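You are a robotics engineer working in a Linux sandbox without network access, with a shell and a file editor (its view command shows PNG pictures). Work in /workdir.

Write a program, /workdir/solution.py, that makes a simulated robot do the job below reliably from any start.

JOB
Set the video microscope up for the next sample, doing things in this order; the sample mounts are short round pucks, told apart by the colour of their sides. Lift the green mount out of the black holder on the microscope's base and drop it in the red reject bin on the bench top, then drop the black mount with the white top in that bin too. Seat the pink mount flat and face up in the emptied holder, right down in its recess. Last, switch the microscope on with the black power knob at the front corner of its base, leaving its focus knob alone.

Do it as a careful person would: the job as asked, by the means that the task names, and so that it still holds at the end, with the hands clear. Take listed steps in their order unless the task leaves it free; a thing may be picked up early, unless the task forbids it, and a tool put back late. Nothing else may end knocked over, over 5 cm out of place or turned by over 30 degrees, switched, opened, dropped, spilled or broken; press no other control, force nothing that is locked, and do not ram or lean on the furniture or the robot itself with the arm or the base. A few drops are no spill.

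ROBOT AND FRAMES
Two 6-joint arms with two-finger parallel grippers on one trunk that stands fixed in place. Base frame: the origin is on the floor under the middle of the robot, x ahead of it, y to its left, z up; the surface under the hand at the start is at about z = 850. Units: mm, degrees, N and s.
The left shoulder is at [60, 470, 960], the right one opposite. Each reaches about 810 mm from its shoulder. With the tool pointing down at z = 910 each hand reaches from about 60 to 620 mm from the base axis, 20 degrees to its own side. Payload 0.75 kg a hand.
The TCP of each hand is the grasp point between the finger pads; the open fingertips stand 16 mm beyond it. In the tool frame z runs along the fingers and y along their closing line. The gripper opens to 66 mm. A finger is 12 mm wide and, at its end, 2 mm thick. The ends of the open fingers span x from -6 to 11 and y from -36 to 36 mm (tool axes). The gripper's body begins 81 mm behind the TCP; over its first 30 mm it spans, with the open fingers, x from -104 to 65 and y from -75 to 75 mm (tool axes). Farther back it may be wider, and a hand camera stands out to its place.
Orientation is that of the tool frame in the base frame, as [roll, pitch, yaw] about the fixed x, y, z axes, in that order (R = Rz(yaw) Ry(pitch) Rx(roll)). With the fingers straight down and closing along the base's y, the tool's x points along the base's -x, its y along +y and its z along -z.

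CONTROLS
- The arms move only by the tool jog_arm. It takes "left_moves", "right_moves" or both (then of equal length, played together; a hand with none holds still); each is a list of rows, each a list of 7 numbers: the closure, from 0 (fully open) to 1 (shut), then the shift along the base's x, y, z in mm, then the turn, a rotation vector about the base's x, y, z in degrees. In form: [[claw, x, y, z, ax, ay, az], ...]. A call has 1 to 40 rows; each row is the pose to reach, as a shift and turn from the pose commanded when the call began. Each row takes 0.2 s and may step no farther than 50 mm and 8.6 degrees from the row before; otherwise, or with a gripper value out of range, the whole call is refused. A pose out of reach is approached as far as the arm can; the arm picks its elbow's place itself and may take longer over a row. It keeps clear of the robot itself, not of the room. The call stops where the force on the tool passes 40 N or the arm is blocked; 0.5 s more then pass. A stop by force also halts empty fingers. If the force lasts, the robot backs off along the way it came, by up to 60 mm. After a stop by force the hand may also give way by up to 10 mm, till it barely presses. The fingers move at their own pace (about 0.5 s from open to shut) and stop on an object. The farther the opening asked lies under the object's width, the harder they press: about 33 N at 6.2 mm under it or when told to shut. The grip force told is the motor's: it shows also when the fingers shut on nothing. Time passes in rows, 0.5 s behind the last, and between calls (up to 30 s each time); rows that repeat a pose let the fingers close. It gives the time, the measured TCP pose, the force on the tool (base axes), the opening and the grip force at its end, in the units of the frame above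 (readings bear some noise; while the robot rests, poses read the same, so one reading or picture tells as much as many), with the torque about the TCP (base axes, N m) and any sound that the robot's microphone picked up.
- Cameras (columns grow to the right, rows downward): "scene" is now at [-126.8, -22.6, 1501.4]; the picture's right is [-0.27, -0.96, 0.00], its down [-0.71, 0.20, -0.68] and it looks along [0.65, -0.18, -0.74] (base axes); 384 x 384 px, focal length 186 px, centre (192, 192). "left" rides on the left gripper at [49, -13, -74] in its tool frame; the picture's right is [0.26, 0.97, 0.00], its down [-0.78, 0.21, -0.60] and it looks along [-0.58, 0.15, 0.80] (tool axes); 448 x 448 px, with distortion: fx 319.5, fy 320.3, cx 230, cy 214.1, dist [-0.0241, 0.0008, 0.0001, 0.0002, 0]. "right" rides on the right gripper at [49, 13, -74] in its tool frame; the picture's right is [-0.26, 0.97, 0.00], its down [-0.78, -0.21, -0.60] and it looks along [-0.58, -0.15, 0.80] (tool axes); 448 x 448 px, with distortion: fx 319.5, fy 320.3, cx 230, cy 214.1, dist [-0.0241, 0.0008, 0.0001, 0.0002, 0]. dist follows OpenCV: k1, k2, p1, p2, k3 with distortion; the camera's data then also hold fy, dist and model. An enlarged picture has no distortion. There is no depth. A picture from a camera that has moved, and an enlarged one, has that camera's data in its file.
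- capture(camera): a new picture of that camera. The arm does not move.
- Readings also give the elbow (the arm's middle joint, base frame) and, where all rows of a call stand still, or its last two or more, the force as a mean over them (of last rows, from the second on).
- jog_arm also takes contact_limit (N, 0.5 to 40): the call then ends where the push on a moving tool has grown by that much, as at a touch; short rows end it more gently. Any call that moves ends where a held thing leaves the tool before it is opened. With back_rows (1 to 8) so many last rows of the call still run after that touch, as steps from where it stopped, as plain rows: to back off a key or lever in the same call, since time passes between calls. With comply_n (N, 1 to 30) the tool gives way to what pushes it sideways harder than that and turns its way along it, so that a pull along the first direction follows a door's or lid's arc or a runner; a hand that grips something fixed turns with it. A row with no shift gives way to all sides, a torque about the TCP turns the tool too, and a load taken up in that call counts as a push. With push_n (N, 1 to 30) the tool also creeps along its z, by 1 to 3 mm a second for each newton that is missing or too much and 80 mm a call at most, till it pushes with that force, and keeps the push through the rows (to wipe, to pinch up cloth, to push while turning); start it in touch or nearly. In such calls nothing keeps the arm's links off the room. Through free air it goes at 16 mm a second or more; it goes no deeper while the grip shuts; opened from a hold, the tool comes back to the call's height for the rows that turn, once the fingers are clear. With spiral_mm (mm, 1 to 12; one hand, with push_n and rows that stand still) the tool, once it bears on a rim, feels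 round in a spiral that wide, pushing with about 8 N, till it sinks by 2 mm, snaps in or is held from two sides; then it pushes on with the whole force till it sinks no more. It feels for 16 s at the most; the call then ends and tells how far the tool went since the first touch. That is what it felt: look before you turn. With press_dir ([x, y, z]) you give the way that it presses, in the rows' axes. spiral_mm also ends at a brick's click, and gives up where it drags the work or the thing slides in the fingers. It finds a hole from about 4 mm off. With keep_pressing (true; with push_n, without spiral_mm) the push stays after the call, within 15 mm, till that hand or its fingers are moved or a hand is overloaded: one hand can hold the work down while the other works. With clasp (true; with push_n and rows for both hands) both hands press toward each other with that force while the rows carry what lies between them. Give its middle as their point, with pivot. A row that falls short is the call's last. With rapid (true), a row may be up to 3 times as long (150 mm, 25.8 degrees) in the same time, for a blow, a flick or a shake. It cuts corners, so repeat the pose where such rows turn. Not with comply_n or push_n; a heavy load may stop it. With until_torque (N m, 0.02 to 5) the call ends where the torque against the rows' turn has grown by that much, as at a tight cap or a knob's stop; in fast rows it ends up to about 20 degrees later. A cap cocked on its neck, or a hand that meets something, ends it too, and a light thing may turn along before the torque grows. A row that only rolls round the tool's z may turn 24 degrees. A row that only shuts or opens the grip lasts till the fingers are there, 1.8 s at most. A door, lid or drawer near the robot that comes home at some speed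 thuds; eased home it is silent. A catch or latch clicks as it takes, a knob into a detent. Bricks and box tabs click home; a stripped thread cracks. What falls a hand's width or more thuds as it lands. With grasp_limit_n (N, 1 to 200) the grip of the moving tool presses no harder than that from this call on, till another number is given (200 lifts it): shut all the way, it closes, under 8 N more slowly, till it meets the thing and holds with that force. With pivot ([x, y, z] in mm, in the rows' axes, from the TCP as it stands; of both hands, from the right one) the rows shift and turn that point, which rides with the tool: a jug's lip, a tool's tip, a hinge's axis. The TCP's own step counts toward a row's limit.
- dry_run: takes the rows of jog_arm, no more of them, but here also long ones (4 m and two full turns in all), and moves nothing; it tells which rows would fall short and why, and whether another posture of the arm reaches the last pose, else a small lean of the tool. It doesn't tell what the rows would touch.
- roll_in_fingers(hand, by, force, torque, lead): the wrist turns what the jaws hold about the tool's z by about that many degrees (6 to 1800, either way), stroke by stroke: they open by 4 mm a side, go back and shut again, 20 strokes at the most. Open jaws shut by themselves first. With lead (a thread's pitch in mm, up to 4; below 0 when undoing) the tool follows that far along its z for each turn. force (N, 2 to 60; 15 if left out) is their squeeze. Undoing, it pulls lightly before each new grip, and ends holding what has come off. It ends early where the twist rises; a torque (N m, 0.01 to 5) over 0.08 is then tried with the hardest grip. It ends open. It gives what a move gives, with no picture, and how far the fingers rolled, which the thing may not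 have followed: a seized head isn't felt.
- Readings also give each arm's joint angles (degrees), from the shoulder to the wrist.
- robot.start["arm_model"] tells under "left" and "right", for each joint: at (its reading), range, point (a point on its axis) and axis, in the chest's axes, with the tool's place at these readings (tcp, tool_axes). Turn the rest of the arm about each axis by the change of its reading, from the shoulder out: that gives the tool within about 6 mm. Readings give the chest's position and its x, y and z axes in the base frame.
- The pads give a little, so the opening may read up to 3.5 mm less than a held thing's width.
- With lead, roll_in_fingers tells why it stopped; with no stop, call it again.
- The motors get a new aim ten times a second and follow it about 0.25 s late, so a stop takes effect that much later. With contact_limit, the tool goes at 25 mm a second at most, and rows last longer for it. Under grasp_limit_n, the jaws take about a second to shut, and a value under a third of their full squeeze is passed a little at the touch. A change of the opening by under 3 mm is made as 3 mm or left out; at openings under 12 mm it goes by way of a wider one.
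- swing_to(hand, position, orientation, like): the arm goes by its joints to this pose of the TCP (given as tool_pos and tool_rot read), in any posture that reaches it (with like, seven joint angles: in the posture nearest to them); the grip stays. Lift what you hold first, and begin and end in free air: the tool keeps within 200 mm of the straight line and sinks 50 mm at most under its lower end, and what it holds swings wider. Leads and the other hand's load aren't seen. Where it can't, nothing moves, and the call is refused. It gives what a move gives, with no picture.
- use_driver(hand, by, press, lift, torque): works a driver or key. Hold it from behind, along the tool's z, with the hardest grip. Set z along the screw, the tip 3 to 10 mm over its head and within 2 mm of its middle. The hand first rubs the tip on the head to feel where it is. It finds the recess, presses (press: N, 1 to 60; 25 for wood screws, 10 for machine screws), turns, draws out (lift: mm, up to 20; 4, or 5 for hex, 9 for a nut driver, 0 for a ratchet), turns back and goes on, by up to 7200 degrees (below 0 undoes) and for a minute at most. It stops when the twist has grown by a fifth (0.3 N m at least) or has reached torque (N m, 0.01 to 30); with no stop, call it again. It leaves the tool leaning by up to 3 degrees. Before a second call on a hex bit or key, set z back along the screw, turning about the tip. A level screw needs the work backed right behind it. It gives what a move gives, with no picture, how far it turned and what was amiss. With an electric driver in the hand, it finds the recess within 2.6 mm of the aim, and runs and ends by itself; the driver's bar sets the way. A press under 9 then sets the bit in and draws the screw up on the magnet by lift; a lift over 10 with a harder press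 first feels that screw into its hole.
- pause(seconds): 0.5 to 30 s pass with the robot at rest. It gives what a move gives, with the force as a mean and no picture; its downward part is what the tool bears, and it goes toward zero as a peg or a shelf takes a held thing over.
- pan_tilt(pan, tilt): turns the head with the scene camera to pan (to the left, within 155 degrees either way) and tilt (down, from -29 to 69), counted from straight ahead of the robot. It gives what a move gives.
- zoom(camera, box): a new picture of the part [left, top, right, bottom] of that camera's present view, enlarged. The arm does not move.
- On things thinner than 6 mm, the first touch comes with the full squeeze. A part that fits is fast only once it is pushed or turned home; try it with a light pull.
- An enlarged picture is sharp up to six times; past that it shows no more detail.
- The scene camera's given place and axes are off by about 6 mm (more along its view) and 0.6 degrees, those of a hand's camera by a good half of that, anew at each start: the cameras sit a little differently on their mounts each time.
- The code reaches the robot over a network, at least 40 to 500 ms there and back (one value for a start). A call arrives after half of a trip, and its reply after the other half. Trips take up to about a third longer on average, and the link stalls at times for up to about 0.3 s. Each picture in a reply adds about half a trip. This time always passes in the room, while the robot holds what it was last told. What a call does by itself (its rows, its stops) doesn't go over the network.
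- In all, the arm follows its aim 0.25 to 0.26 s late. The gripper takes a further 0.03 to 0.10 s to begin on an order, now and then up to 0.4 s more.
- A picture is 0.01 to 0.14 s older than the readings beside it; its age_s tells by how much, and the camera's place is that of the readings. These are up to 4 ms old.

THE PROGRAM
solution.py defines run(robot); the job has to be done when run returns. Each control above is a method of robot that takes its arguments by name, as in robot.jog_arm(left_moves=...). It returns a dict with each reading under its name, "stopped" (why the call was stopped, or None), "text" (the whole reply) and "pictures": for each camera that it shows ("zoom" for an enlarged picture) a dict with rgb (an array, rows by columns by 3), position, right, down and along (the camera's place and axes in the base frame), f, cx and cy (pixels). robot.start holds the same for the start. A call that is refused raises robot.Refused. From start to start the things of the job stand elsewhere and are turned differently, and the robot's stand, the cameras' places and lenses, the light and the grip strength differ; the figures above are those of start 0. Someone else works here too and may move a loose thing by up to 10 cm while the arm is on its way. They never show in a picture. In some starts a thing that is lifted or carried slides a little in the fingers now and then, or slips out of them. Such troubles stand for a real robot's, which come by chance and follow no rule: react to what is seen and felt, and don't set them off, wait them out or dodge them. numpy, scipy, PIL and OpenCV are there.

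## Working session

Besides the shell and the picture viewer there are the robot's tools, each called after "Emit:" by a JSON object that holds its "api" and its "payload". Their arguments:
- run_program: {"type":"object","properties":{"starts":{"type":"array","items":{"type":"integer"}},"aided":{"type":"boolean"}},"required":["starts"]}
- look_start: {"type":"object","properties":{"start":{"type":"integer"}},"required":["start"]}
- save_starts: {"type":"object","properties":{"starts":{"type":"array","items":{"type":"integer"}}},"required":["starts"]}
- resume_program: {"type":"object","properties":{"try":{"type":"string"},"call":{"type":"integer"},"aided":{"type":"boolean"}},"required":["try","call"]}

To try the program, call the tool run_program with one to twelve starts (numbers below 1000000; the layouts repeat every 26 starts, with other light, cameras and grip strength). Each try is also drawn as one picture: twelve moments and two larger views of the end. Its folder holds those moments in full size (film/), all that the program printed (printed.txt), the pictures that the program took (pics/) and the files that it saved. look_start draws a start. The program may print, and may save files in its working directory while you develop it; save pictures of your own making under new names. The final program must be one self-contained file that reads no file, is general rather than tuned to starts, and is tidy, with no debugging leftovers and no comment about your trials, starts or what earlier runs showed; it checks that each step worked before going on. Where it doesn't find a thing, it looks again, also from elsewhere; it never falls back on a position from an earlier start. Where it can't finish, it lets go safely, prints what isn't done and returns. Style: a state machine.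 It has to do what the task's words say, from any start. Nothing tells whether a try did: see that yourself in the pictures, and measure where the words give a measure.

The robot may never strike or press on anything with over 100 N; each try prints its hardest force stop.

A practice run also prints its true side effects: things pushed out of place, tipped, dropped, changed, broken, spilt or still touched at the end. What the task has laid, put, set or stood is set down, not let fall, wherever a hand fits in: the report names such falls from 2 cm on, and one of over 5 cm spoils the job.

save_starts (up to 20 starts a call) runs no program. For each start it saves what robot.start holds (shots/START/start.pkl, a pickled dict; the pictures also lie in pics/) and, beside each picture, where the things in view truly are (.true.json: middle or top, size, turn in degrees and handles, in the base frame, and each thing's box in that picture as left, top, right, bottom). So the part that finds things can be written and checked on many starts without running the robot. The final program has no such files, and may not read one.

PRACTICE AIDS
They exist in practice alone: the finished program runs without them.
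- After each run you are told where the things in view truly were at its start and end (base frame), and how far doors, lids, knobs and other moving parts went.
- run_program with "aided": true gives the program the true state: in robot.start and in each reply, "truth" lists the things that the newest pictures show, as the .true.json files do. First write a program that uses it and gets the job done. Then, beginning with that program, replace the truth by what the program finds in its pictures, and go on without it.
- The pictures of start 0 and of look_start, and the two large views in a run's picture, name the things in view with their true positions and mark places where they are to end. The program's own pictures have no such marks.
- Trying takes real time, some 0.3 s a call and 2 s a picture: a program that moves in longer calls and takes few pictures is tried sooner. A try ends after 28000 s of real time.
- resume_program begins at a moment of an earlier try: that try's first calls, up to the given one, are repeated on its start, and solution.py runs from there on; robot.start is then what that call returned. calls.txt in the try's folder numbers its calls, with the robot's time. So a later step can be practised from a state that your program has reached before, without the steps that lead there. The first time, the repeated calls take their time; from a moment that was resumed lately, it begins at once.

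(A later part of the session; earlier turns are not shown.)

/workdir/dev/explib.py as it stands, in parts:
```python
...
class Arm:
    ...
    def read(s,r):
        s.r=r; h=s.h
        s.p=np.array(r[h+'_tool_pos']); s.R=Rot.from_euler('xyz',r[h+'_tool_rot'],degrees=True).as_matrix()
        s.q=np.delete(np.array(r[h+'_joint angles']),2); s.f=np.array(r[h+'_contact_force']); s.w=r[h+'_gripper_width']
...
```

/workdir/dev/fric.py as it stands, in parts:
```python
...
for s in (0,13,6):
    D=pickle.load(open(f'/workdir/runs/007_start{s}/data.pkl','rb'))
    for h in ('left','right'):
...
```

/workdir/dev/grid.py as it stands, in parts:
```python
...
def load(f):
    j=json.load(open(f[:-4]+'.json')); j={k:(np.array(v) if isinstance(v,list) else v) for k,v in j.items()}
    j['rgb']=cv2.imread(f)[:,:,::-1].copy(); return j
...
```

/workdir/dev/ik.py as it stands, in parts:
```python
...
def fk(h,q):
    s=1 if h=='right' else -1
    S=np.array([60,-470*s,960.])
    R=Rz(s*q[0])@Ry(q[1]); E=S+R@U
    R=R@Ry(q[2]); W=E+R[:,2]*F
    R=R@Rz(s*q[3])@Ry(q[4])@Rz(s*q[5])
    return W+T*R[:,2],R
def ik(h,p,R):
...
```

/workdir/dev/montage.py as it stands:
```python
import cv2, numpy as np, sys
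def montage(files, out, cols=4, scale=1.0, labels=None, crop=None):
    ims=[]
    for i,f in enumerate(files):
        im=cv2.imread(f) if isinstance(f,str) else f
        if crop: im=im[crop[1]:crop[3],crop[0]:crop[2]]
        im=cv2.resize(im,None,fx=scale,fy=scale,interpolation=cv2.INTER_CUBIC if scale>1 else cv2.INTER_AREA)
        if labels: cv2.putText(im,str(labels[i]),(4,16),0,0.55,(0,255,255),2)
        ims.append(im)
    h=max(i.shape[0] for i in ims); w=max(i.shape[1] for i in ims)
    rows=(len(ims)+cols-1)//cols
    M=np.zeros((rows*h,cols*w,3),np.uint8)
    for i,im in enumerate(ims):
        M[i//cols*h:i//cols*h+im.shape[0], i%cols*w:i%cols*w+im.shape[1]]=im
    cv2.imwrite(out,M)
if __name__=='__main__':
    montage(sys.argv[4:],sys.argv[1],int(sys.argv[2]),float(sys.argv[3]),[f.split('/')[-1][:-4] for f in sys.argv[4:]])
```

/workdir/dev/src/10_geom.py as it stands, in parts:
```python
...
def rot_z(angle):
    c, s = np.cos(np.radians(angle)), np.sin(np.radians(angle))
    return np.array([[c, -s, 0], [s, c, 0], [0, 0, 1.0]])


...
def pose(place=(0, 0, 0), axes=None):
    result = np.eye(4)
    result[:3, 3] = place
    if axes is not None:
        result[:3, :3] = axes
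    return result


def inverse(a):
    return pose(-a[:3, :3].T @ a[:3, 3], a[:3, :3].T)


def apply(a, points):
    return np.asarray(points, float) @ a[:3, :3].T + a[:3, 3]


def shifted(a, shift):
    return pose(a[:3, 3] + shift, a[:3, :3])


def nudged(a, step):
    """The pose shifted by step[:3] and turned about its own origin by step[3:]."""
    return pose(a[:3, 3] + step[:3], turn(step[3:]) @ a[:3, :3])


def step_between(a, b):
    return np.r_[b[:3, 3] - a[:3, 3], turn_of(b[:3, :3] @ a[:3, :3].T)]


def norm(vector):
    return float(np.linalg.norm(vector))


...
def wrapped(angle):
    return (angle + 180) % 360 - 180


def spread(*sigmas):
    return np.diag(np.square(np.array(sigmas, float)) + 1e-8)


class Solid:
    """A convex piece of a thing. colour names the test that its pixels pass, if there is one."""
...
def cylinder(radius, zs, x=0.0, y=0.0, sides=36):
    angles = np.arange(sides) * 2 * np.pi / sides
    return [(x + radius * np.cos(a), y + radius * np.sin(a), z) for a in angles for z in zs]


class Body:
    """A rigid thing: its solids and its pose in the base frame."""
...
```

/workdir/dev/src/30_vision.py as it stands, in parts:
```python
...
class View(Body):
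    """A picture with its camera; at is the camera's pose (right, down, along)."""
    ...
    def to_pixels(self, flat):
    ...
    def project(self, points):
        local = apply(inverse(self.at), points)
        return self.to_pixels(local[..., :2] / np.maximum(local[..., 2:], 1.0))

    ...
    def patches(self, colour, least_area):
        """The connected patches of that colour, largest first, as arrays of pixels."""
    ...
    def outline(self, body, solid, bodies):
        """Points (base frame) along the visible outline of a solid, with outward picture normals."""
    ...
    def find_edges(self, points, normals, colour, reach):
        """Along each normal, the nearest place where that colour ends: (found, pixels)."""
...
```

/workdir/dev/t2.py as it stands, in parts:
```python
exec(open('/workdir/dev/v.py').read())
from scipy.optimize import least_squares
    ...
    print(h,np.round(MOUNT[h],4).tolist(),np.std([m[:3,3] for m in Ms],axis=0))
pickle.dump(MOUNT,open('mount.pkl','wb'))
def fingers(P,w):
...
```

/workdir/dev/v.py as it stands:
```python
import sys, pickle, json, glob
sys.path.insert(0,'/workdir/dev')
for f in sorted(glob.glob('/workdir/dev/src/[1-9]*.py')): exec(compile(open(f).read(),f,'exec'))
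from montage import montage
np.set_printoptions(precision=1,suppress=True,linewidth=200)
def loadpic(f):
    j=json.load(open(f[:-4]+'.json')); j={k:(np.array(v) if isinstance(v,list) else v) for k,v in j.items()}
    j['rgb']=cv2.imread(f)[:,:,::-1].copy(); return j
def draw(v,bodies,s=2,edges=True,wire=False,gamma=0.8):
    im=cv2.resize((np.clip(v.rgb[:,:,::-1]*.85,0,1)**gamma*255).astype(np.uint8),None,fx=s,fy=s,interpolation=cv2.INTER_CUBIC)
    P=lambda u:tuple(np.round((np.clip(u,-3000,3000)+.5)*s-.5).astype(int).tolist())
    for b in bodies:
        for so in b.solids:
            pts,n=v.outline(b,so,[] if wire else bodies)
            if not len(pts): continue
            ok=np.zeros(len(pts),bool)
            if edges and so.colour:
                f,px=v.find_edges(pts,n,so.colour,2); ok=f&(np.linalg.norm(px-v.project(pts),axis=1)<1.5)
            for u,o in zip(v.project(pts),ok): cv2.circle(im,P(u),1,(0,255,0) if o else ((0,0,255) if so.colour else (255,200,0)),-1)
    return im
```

View /workdir/dev/m.png

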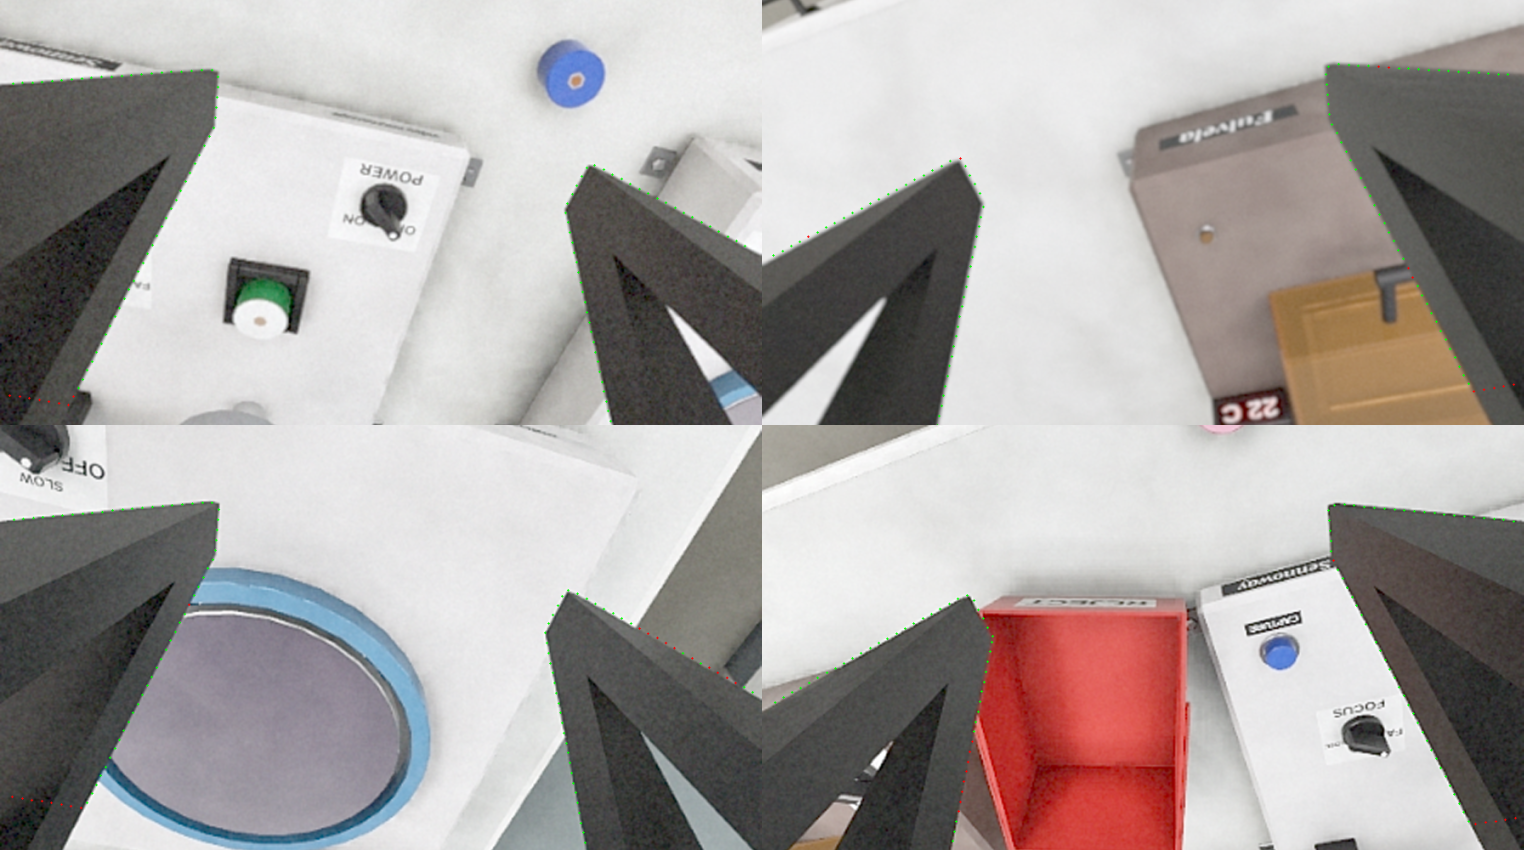

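```bash
cd /workdir/dev; cat > t3.py <<'E'
exec(open('/workdir/dev/v.py').read())
from scipy.optimize import least_squares
from scipy.sparse import lil_matrix
MOUNT=pickle.load(open('mount.pkl','rb'))
def sd(v,corners,px):
    l=apply(inverse(v.at),corners)
    f=l[:,:2]/l[:,2:]; ring=cv2.convexHull(f.astype(np.float32),returnPoints=False).ravel()
    a=f[ring]; e=np.roll(a,-1,0)-a; n=np.c_[e[:,1],-e[:,0]]/(np.linalg.norm(e,axis=1)[:,None]+1e-12)
    return ((px[:,None]-a[None])*n[None]).sum(2).max(1)*v.focal[0]
def flat(v,px):
    q=(px-v.centre)/v.focal
    for _ in range(3): q=q+(px-v.to_pixels(q))/v.focal
    return q
def fingers(w,col=None):
    o=[]
    for s in (-1,1):
        tip=[(x,s*(w/2+y),16) for x in (8.1,-1.8) for y in (0,1.7)]
        o.append(Solid(tip+[(x,s*(w/2+y),-30) for x in (16.9,-18.3) for y in (4.5,23.4)],col,'finger'))
        o.append(Solid([(x,s*(w/2+y),-30) for x in (16.9,-18.3) for y in (4,23.4)]+[(x,s*(w/2+y),-62) for x in (26,-30) for y in (5,30)],None,'finger'))
    return o
P=dict(hw=28.5,hh=12,pr=18.5,pt=66,pw=17.5,tr=22,tz=300,rr=35,r0=172,r1=189,kr=17,kh=8,kt=22,bw=4.5,b0=-14,b1=18,fr=17,ur=11,uh=13,mx=122,md=14,my0=-74,my1=-247,mz0=117,mz1=250,sx=156,sd=14,sy0=-141,sy1=-181,qr=18.5,qt=67,tx=0)
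def parts(P):
    globals().update({'_'+k:v for k,v in P.items()})
    bar=lambda x,y:apply(pose((x,y,35),rot_z(45)),box((_b0,_b1),(-_bw,_bw),(_kh-1,_kt)))
    bar2=lambda x,y:apply(pose((x,y,35),rot_z(60)),box((_b0,_b1),(-_bw,_bw),(_kh-1,_kt)))
    return [(box((-_hw,_hw),(-_hw,_hw),(35,35+_hh)),'black','holder'),(cylinder(_pr,(35+_hh,_pt)),'green','green'),(cylinder(_qr,(_pt,67)),'white','top'),
      (cylinder(_tr,(_r1,_tz),_tx),'black','tube'),(cylinder(_rr,(_r0,_r1),_tx),'grey','ring'),(cylinder(_kr,(35,35+_kh),-100,70),'black','knob'),(bar(-100,70),'black','bar'),
      (cylinder(_fr,(35,35+_kh),0,-120),'black','focus'),(bar2(0,-120),None,'fbar'),(cylinder(_ur,(38,35+_uh),-100,-170),'blue','button'),
      (box((_mx,_mx+_md),(_my0,_my1),(_mz0,_mz1)),'black','monitor'),(box((_sx,_sx+_sd),(_sy0,_sy1),(35,_mz0+40)),'black','stand'),(cylinder(18.5,(0,26),-210,170),'blue','bluepuck')]
hc=has_colour
def has_colour(c,rgb):
    if c=='grey':
        return (rgb.max(-1)>.25)&(rgb.max(-1)<.8)&(rgb[...,2]>rgb[...,1]-.003)&(rgb[...,1]-rgb[...,0]<.035)
    return hc(c,rgb)
data=[]
for s in (0,13,6):
    D=pickle.load(open(f'/workdir/runs/007_start{s}/data.pkl','rb')); O=D['H']-[0,0,41]
    st=pickle.load(open(f'/workdir/shots/{s}/start.pkl','rb'))
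    for h in ('left','right'):
        M=[]
        for p in [p for p in D['pics'] if p['h']==h][:3]:
            v=View(p['pic']); v.at=MOUNT[h].copy(); v.fit([Body(fingers(66,'black'),np.eye(4))],{v:spread(3,3,4,.05,.05,.05)},reaches=(30,16,8,4,2)); M.append(v.at)
        if not M: continue
        print(s,h,[m[:3,3]-MOUNT[h][:3,3] for m in M]); M=M[1]; corr=np.eye(4)
        for p in D['pics']:
            if p['h']!=h: continue
            v=View(p['pic']); T=pose(p['p']-O,p['R']); v.at=T@M
            data.append(dict(s=s,h=h,v=v,M=M,T=T,p=p,O=O))
def scene(d): return [Body([Solid(*a) for a in parts(P)],np.eye(4)),Body(fingers(d['p']['w']),d['v'].at@inverse(d['M']))]
good=[]
for d in data:
    v=d['v']; g=[c for c in v.patches('green',30) if np.linalg.norm(c.mean(0)-v.project(np.array([0,0,55.])))<120]
    if not g: continue
    a=v.ray(g[0].mean(0)); b=np.array([0,0,55.])-v.place; b/=norm(b); v.at=nudged(v.at,np.r_[0,0,0,np.degrees(np.cross(a,b))*.5]); 
    a=v.ray(g[0].mean(0)); b=np.array([0,0,55.])-v.place; v.at=shifted(v.at,b-a*(a@b))
    for rs in ((20,14,10),(8,5,3)): m=v.fit(scene(d),{v:spread(15,15,15,4,4,4)},reaches=rs)
    d['m']=m
    if m['holder']>.3: good.append(d)
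print(len(good),len(data))
keys=[k for k in P if k not in('pw','qt')]
for it in range(3):
    obs=[]
    for d in good:
        v=d['v']; B=scene(d); o=[]
        if it: d['m']=v.fit(B,{v:spread(15,15,15,4,4,4)},reaches=(6,3,2))
        for i,so in enumerate(B[0].solids):
            pts,n=v.outline(B[0],so,B)
            if so.colour and len(pts):
                f,px=v.find_edges(pts,n,so.colour,(8,5,3)[it])
                if f.any(): o.append((i,flat(v,px[f])))
        obs.append(o)
    A=[d['v'].at.copy() for d in good]; K=len(keys); p0=np.array([P[k] for k in keys])
    def res(x):
        C=[np.array(c[0],float) for c in parts({**P,**dict(zip(keys,x))})]; r=[]
        for i,(d,o) in enumerate(zip(good,obs)):
            d['v'].at=nudged(A[i],x[K+6*i:][:6]); r+=[sd(d['v'],C[j],px) for j,px in o]
        return np.concatenate(r+[(x[:K]-p0)*.2])
    n=[sum(len(px) for j,px in o) for o in obs]; S=lil_matrix((sum(n)+K,K+6*len(good))); S[:,:K]=1; k=0
    for i,m in enumerate(n): S[k:k+m,K+6*i:K+6*i+6]=1; k+=m
    s=least_squares(res,np.r_[p0,np.zeros(6*len(good))],jac_sparsity=S,loss='cauchy',f_scale=.7,max_nfev=25,x_scale='jac'); res(s.x)
    P.update(zip(keys,s.x.round(1).tolist())); print(P,np.median(np.abs(s.fun)))
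pickle.dump([dict(s=d['s'],h=d['h'],q=d['p']['q'],T=shifted(d['T'],d['O']),true=shifted(d['v'].at@inverse(d['M']),d['O']),f=d['p']['f'],m=d['m'].shares) for d in good],open('poses.pkl','wb'))
montage([draw(d['v'],scene(d),s=2,gamma=.6) for d in [good[i] for i in (1,6,22,40,44,47)]],'m.png',3,.58)
E
time python3 t3.py
```

```text
0 left [array([-1.5,  1. ,  1.6]), array([-1.5,  1. ,  1.6]), array([-1.5,  1. ,  1.6])]
0 right [array([ 0.7,  1.7, -5.1]), array([ 0.8,  1.7, -5. ]), array([ 0.7,  1.7, -5. ])]
13 left [array([-1.4, -3.6,  1.2]), array([-1.4, -3.6,  1.2]), array([-1.4, -3.6,  1.2])]
13 right [array([ 3.8,  4.7, -1.7]), array([ 3.8,  4.7, -1.5]), array([ 4.4,  4.6, -3.2])]
6 left [array([-2. ,  3.3,  5.9]), array([-2. ,  3.3,  5.9]), array([-2.1,  3.3,  5.9])]
75 79
{'hw': 29.8, 'hh': 8.7, 'pr': 19.3, 'pt': 64.7, 'pw': 17.5, 'tr': 21.7, 'tz': 310.5, 'rr': 34.0, 'r0': 170.3, 'r1': 189.0, 'kr': 16.4, 'kh': 7.3, 'kt': 22.3, 'bw': 4.4, 'b0': -14.2, 'b1': 16.6, 'fr': 15.5, 'ur': 11.1, 'uh': 11.7, 'mx': 122.1, 'md': 13.7, 'my0': -71.6, 'my1': -245.4, 'mz0': 112.9, 'mz1': 249.0, 'sx': 154.9, 'sd': 14.6, 'sy0': -141.0, 'sy1': -181.4, 'qr': 19.5, 'qt': 67, 'tx': -0.6} 0.5348998737928475
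{'hw': 30.0, 'hh': 8.3, 'pr': 19.4, 'pt': 64.4, 'pw': 17.5, 'tr': 21.6, 'tz': 319.4, 'rr': 33.8, 'r0': 169.6, 'r1': 188.9, 'kr': 16.2, 'kh': 7.3, 'kt': 23.2, 'bw': 4.2, 'b0': -14.6, 'b1': 15.7, 'fr': 15.8, 'ur': 11.0, 'uh': 11.2, 'mx': 123.1, 'md': 22.6, 'my0': -71.1, 'my1': -246.1, 'mz0': 112.9, 'mz1': 248.6, 'sx': 154.1, 'sd': 15.7, 'sy0': -141.3, 'sy1': -181.0, 'qr': 19.2, 'qt': 67, 'tx': -0.8} 0.34955355597554455
{'hw': 30.1, 'hh': 8.2, 'pr': 19.4, 'pt': 64.3, 'pw': 17.5, 'tr': 21.6, 'tz': 332.1, 'rr': 33.7, 'r0': 169.4, 'r1': 188.9, 'kr': 16.2, 'kh': 7.4, 'kt': 23.7, 'bw': 4.0, 'b0': -14.8, 'b1': 15.6, 'fr': 15.9, 'ur': 10.9, 'uh': 10.9, 'mx': 123.9, 'md': 26.0, 'my0': -71.2, 'my1': -245.6, 'mz0': 112.8, 'mz1': 248.3, 'sx': 153.5, 'sd': 16.5, 'sy0': -141.4, 'sy1': -180.9, 'qr': 19.1, 'qt': 67, 'tx': -0.8} 0.2822031350162475
real	2m14.633s
user	2m22.013s
sys	0m0.440s
```

View /workdir/dev/m.png

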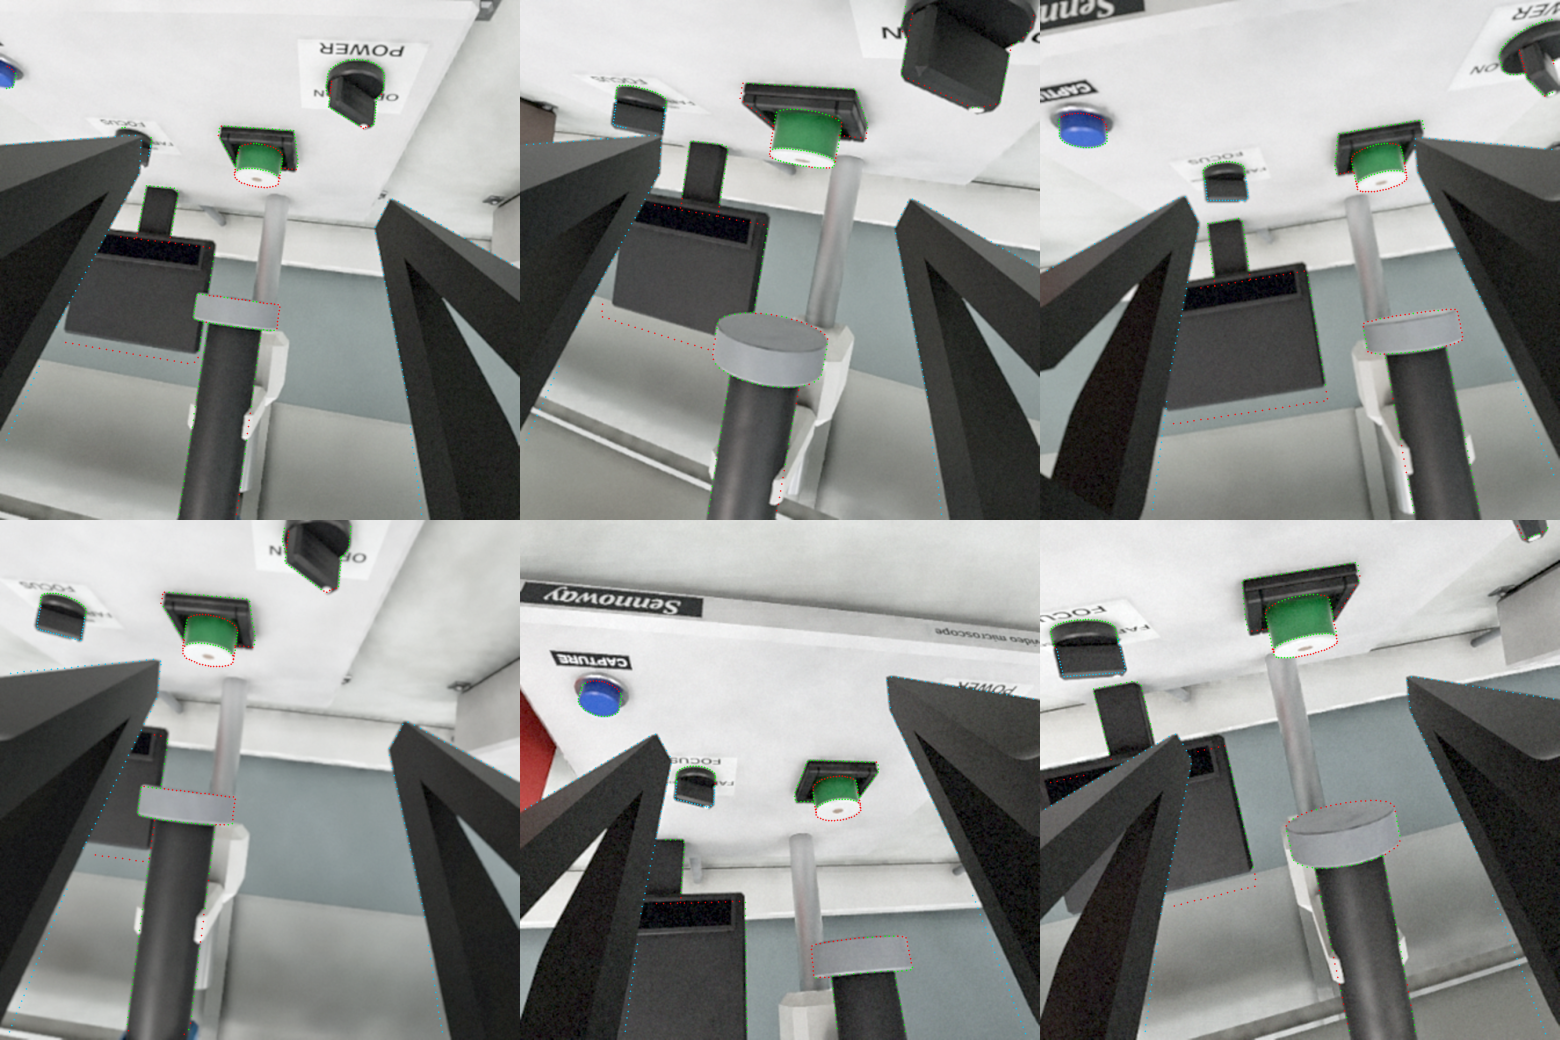

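```bash
cd /workdir/dev; python3 - <<'E'
s=open('t3.py').read()
s=s.replace("mx=122,md=14,my0=-74,my1=-247,mz0=117,mz1=250","mx=140,md=16,my0=-73,my1=-247,mz0=105,mz1=234,mt=0,hb=28.5,hc=1.5")
s=s.replace("(box((_mx,_mx+_md),(_my0,_my1),(_mz0,_mz1)),'black','monitor')","(box((_mx,_mx+_md),(_my0,_my1),(_mz0,))+box((_mx+_mt,_mx+_md+_mt),(_my0,_my1),(_mz1,)),'black','monitor')")
s=s.replace("(box((-_hw,_hw),(-_hw,_hw),(35,35+_hh)),'black','holder')","(box((-_hw,_hw),(_hc-_hw,_hw-_hc),(35+_hc,35+_hh-_hc))+box((_hc-_hw,_hw-_hc),(-_hw,_hw),(35+_hc,35+_hh-_hc))+box((_hc-_hw,_hw-_hc),(_hc-_hw,_hw-_hc),(35,35+_hh)),'black','holder')")
s=s.replace("tz=300","tz=345").replace("('pw','qt')","('pw','qt','hb','tz')").replace("for it in range(3)","for it in range(4)").replace("(8,5,3)[it]","(8,5,3,2)[it]")
a=s.index("    n=[sum(len(px)"); b=s.index("    P.update")
s=s[:a]+'''    n=[sum(len(px) for j,px in o) for o in obs]; idx=np.repeat(np.arange(len(good)),n); x=np.r_[p0,np.zeros(6*len(good))]
    for gn in range(3):
        r=res(x); J=np.zeros((len(r),len(x)))
        for k in range(K): e=np.zeros(len(x)); e[k]=.02; J[:,k]=(res(x+e)-r)/.02
        for k in range(6): e=np.zeros(len(x)); e[K+k::6]=.01; J[np.arange(len(idx)),K+6*idx+k]=((res(x+e)-r)/.01)[:len(idx)]
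        w=1/(1+(r/(2,1,.7,.5)[it])**2); w[-K:]=10
        x=x-np.linalg.solve(J.T@(J*w[:,None])+1e-3*np.eye(len(x)),J.T@(w*r))
    class s: pass
    s.x=x; s.fun=res(x)
'''+s[b:]
s=s.replace("; print(P,np.median(np.abs(s.fun)))","; print(P if it==3 else '',np.median(np.abs(s.fun)))").replace("print(s,h,[m[:3,3]-MOUNT[h][:3,3] for m in M]); ","")
s=s.replace("montage([draw(d['v'],scene(d),s=2,gamma=.6) for d in [good[i] for i in (1,6,22,40,44,47)]],'m.png',3,.58)","montage([draw(d['v'],scene(d),s=3,gamma=.45)[:750,150:1200] for d in [good[i] for i in (6,47)]],'m.png',2,.75)")
open('t3.py','w').write(s)
E
time python3 t3.py
```

```text
77 79
 0.275442719382996
 0.20923106293901014
 0.18455314241003284
{'hw': 28.6, 'hh': 9.1, 'pr': 19.4, 'pt': 63.8, 'pw': 17.5, 'tr': 21.6, 'tz': 345, 'rr': 33.8, 'r0': 169.1, 'r1': 189.0, 'kr': 16.3, 'kh': 7.1, 'kt': 24.2, 'bw': 3.8, 'b0': -15.8, 'b1': 15.7, 'fr': 16.1, 'ur': 10.7, 'uh': 11.1, 'mx': 142.7, 'md': 7.1, 'my0': -70.1, 'my1': -248.0, 'mz0': 99.3, 'mz1': 237.7, 'mt': -1.1, 'hb': 28.5, 'hc': -0.9, 'sx': 148.9, 'sd': 18.3, 'sy0': -139.9, 'sy1': -178.2, 'qr': 18.7, 'qt': 67, 'tx': 0.2} 0.16436226207097307
real	0m42.301s
user	0m43.901s
sys	0m0.676s
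```

View /workdir/dev/m.png

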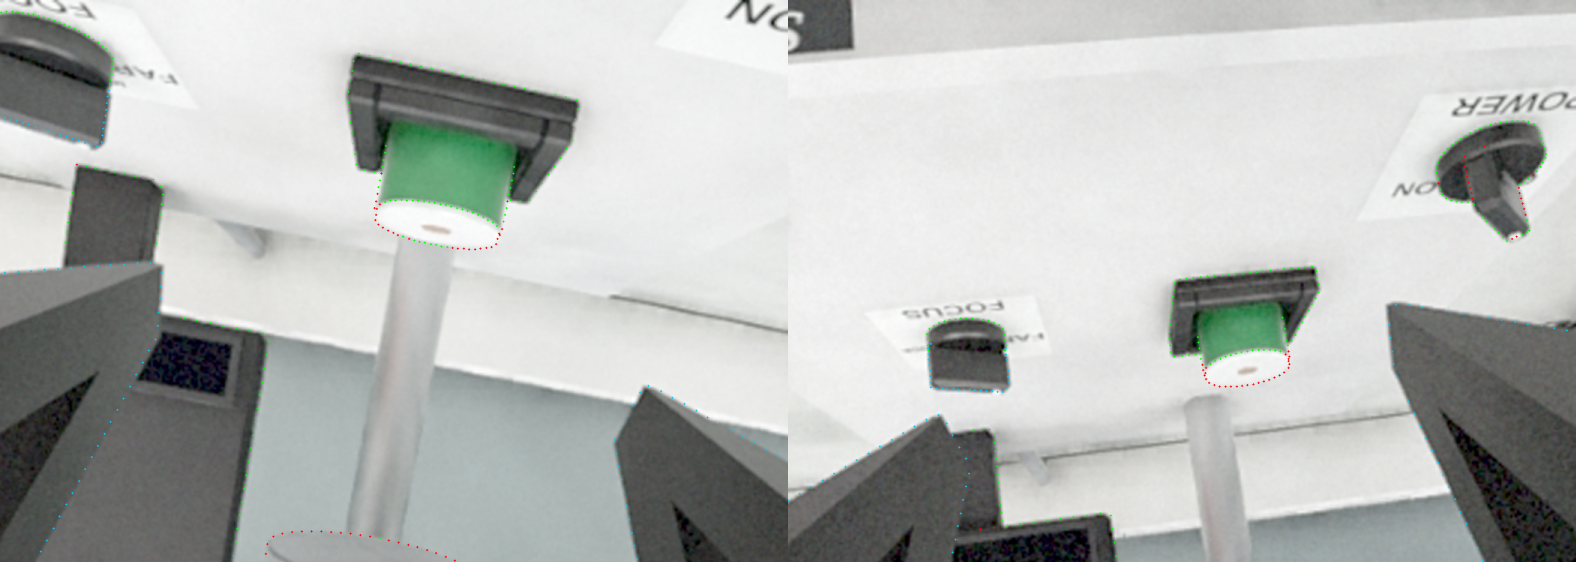

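```bash
cd /workdir/dev; cat > t4.py <<'E'
exec(open('/workdir/dev/v.py').read())
import ik as K
from scipy.optimize import least_squares
Ps=pickle.load(open('poses.pkl','rb'))
for s,h in ((0,'left'),(0,'right'),(13,'left'),(13,'right'),(6,'left')):
    L=[p for p in Ps if p['s']==s and p['h']==h and p['m'].get('holder',0)>.5]
    E=np.array([step_between(p['T'],p['true']) for p in L])
    Q=[]
    for p in L:
        q,_=K.ik(h,p['T'][:3,3],p['T'][:3,:3])
        if abs(q[4]-p['q'][4])>5: q[3]=wrapped(q[3]+180); q[4]*=-1; q[5]=wrapped(q[5]+180)
        Q.append(q)
    def res(x):
        return np.concatenate([step_between(pose(*K.fk(h,q+x)),p['true'])*[1,1,1,3,3,3] for q,p in zip(Q,L)])
    r=least_squares(res,np.zeros(6)); R=r.fun.reshape(-1,6)/[1,1,1,3,3,3]
    print(s,h,'offsets',r.x,'rms',R.std(0))
    if (s,h) in((0,'right'),(6,'left')):
        for q,p,e,rr in zip(Q,L,E,R):
            qt=least_squares(lambda x:step_between(pose(*K.fk(h,q+x)),p['true'])*[1,1,1,3,3,3],np.zeros(6)).x
            print('  ',q.round(),e,'dq',qt)
E
python3 t4.py
```

```text
0 left offsets [ 0.9 -0.1  0.3 -1.5 -1.4 -1.3] rms [0.2 0.4 0.1 0.  0.2 0.1]
0 right offsets [-2.4  0.  -0.3  3.4  1.6 -0.9] rms [0.8 1.5 0.7 0.4 0.4 0.2]
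   [ 41.  24.  46.  -0. 111.   0.] [ 2.5 -9.5  0.8  0.9  4.2  0.3] dq [-2.6  1.7 -2.8  3.6  3.9 -1.5]
   [41. 17. 75. -0. 81.  0.] [ 1.3 -8.6 -0.1  1.2  4.4 -0.9] dq [-2.6  1.  -1.5  3.9  3.2 -1.8]
   [ 55.  15.  86. -16.  61.  39.] [  3.7 -13.   -3.8   0.3   4.2  -1.9] dq [-2.7  0.1 -0.3  4.3  2.2 -2.2]
   [ 65.  16.  99. -64.  46.  92.] [ 13.3 -19.8  -4.9   0.3   2.3  -4.4] dq [-2.5 -0.2 -0.   3.3  1.1 -0.7]
   [ 59.  25.  91. -71.  42.  94.] [ 14.7 -20.8  -4.1   0.7   2.1  -4.6] dq [-2.4  0.1 -0.5  3.5  1.3 -0.8]
   [ 56.  31.  86. -73.  39.  95.] [ 14.5 -21.   -4.1   0.8   1.9  -4.5] dq [-2.2  0.2 -0.5  3.2  1.3 -0.4]
   [ 63.  35.  75. -66.  58.  94.] [ 11.8 -20.   -5.5   0.6   2.7  -4.3] dq [-2.2 -0.  -0.5  3.6  1.6 -0.8]
   [ 55.  23.  98. -78.  30.  95.] [ 16.7 -21.1  -3.1   0.9   1.5  -4.7] dq [-2.4  0.2 -0.3  2.7  1.1 -0.1]
   [ 64.  17.  95. -52.  48.  80.] [ 11.4 -18.9  -5.5   0.2   2.9  -4. ] dq [-2.6 -0.2 -0.1  3.8  1.2 -1.2]
   [ 65.  16.  95. -55.  51.  81.] [ 11.5 -19.2  -5.7   0.2   2.8  -4.1] dq [-2.6 -0.2  0.   3.5  1.1 -0.9]
   [ 65.  16. 100. -58.  47.  87.] [ 12.6 -19.2  -5.2   0.2   2.6  -4.2] dq [-2.6 -0.2 -0.   3.5  1.  -1. ]
   [ 67.  15.  93. -52.  54.  80.] [ 11.4 -18.9  -5.6   0.1   3.1  -3.8] dq [-2.6 -0.4  0.2  3.7  1.1 -1.2]
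   [ 65.  11.  99. -51.  48.  77.] [ 11.6 -18.6  -6.2   0.    3.1  -3.8] dq [-2.8 -0.3  0.1  4.   1.  -1.5]
   [ 66.  12.  95. -50.  53.  77.] [ 10.8 -18.5  -6.2   0.1   3.2  -3.8] dq [-2.7 -0.3  0.   3.9  1.1 -1.3]
   [ 64.  10.  98. -54.  51.  81.] [ 11.6 -18.9  -6.6   0.3   3.   -3.9] dq [-2.8 -0.1 -0.1  3.7  1.  -1.2]
13 left offsets [-0.6  0.3 -0.3  0.8  0.9 -1.5] rms [0.4 0.5 0.6 0.1 0.1 0.2]
13 right offsets [ 0.1  0.2 -0.1 -1.1 -0.   0.5] rms [0.3 0.5 0.3 0.1 0.2 0.1]
6 left offsets [-2.2 -0.6  0.7  5.  -0.2  2.7] rms [1.4 2.5 1.7 0.9 0.8 1.2]
   [ 29.   3.  76.  -0. 103.   0.] [-3.2 -0.1  0.7 -4.5  3.1  3.6] dq [-2.8 -0.2  0.3  5.6  0.5  1.9]
   [44. 11. 79.  0. 89. 44.] [-4.6  0.5  1.9 -3.6  4.   4.7] dq [-2.2 -0.6  0.6  5.3  0.3  2.5]
   [29. -2. 99. -0. 75.  0.] [-2.6 -0.5  0.8 -4.9  3.3  5. ] dq [-2.7 -0.1  0.1  5.7  0.6  1.7]
   [ 47.  -3. 107. -18.  58.  45.] [-3.8  4.5 -3.3 -4.7  4.3  5.8] dq [-2.5 -0.5  0.4  5.9  0.2  2. ]
   [ 59.  -2. 111. -47.  54.  81.] [-1.5 11.7 -9.5 -4.8  4.2  5.9] dq [-2.3 -0.7  0.8  5.3 -0.4  2.9]
   [ 59.   2. 118. -68.  49. 102.] [ -2.6  11.3 -16.7  -1.3   0.9   6.4] dq [0.3 2.  0.5 0.8 3.4 6.2]
   [ 48.  16. 110. -83.  40. 110.] [ 5.3 29.4 -7.  -5.7  3.5  1.5] dq [-5.1 -3.   4.   0.6 -7.   2.9]
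   [ 56.  20. 100. -71.  58. 107.] [  0.7  19.4 -11.3  -5.3   2.6   5.9] dq [-2.1 -0.8  1.2  4.2 -0.5  4. ]
   [ 47.   8. 119. -88.  33. 109.] [ 4.9 20.  -6.7 -5.7  2.8  6.6] dq [-2.3 -0.4  0.6  3.6 -0.4  4.5]
   [ 58.   2. 114. -57.  50.  90.] [-0.5 14.5 -9.2 -4.9  3.8  6.3] dq [-2.3 -0.7  0.7  5.2 -0.4  2.9]
   [ 58.  -3. 119. -54.  48.  88.] [-1.  13.4 -9.2 -4.8  3.9  6.3] dq [-2.3 -0.6  0.7  5.2 -0.4  2.8]
   [ 61.   1. 116. -58.  54.  93.] [ -1.1  14.6 -10.   -4.7   3.7   6.4] dq [-2.1 -0.7  0.8  5.  -0.3  3.2]
   [ 61.  -0. 114. -54.  53.  89.] [-0.8 13.7 -9.7 -4.7  4.1  6.2] dq [-2.2 -0.7  0.7  5.2 -0.3  3. ]
   [ 62.   2. 114. -60.  51.  94.] [ 0.8 15.1 -9.6 -4.8  4.1  6.2] dq [-2.3 -0.7  0.7  5.1 -0.4  3. ]
   [ 61.  -1. 119. -60.  51.  94.] [-0.1 14.8 -9.9 -4.7  3.8  6.4] dq [-2.2 -0.6  0.7  5.  -0.3  3.2]
   [ 57.  -2. 118. -54.  50.  85.] [-1.1 13.3 -8.8 -4.9  3.8  6.3] dq [-2.3 -0.7  0.6  5.3 -0.4  2.7]
```

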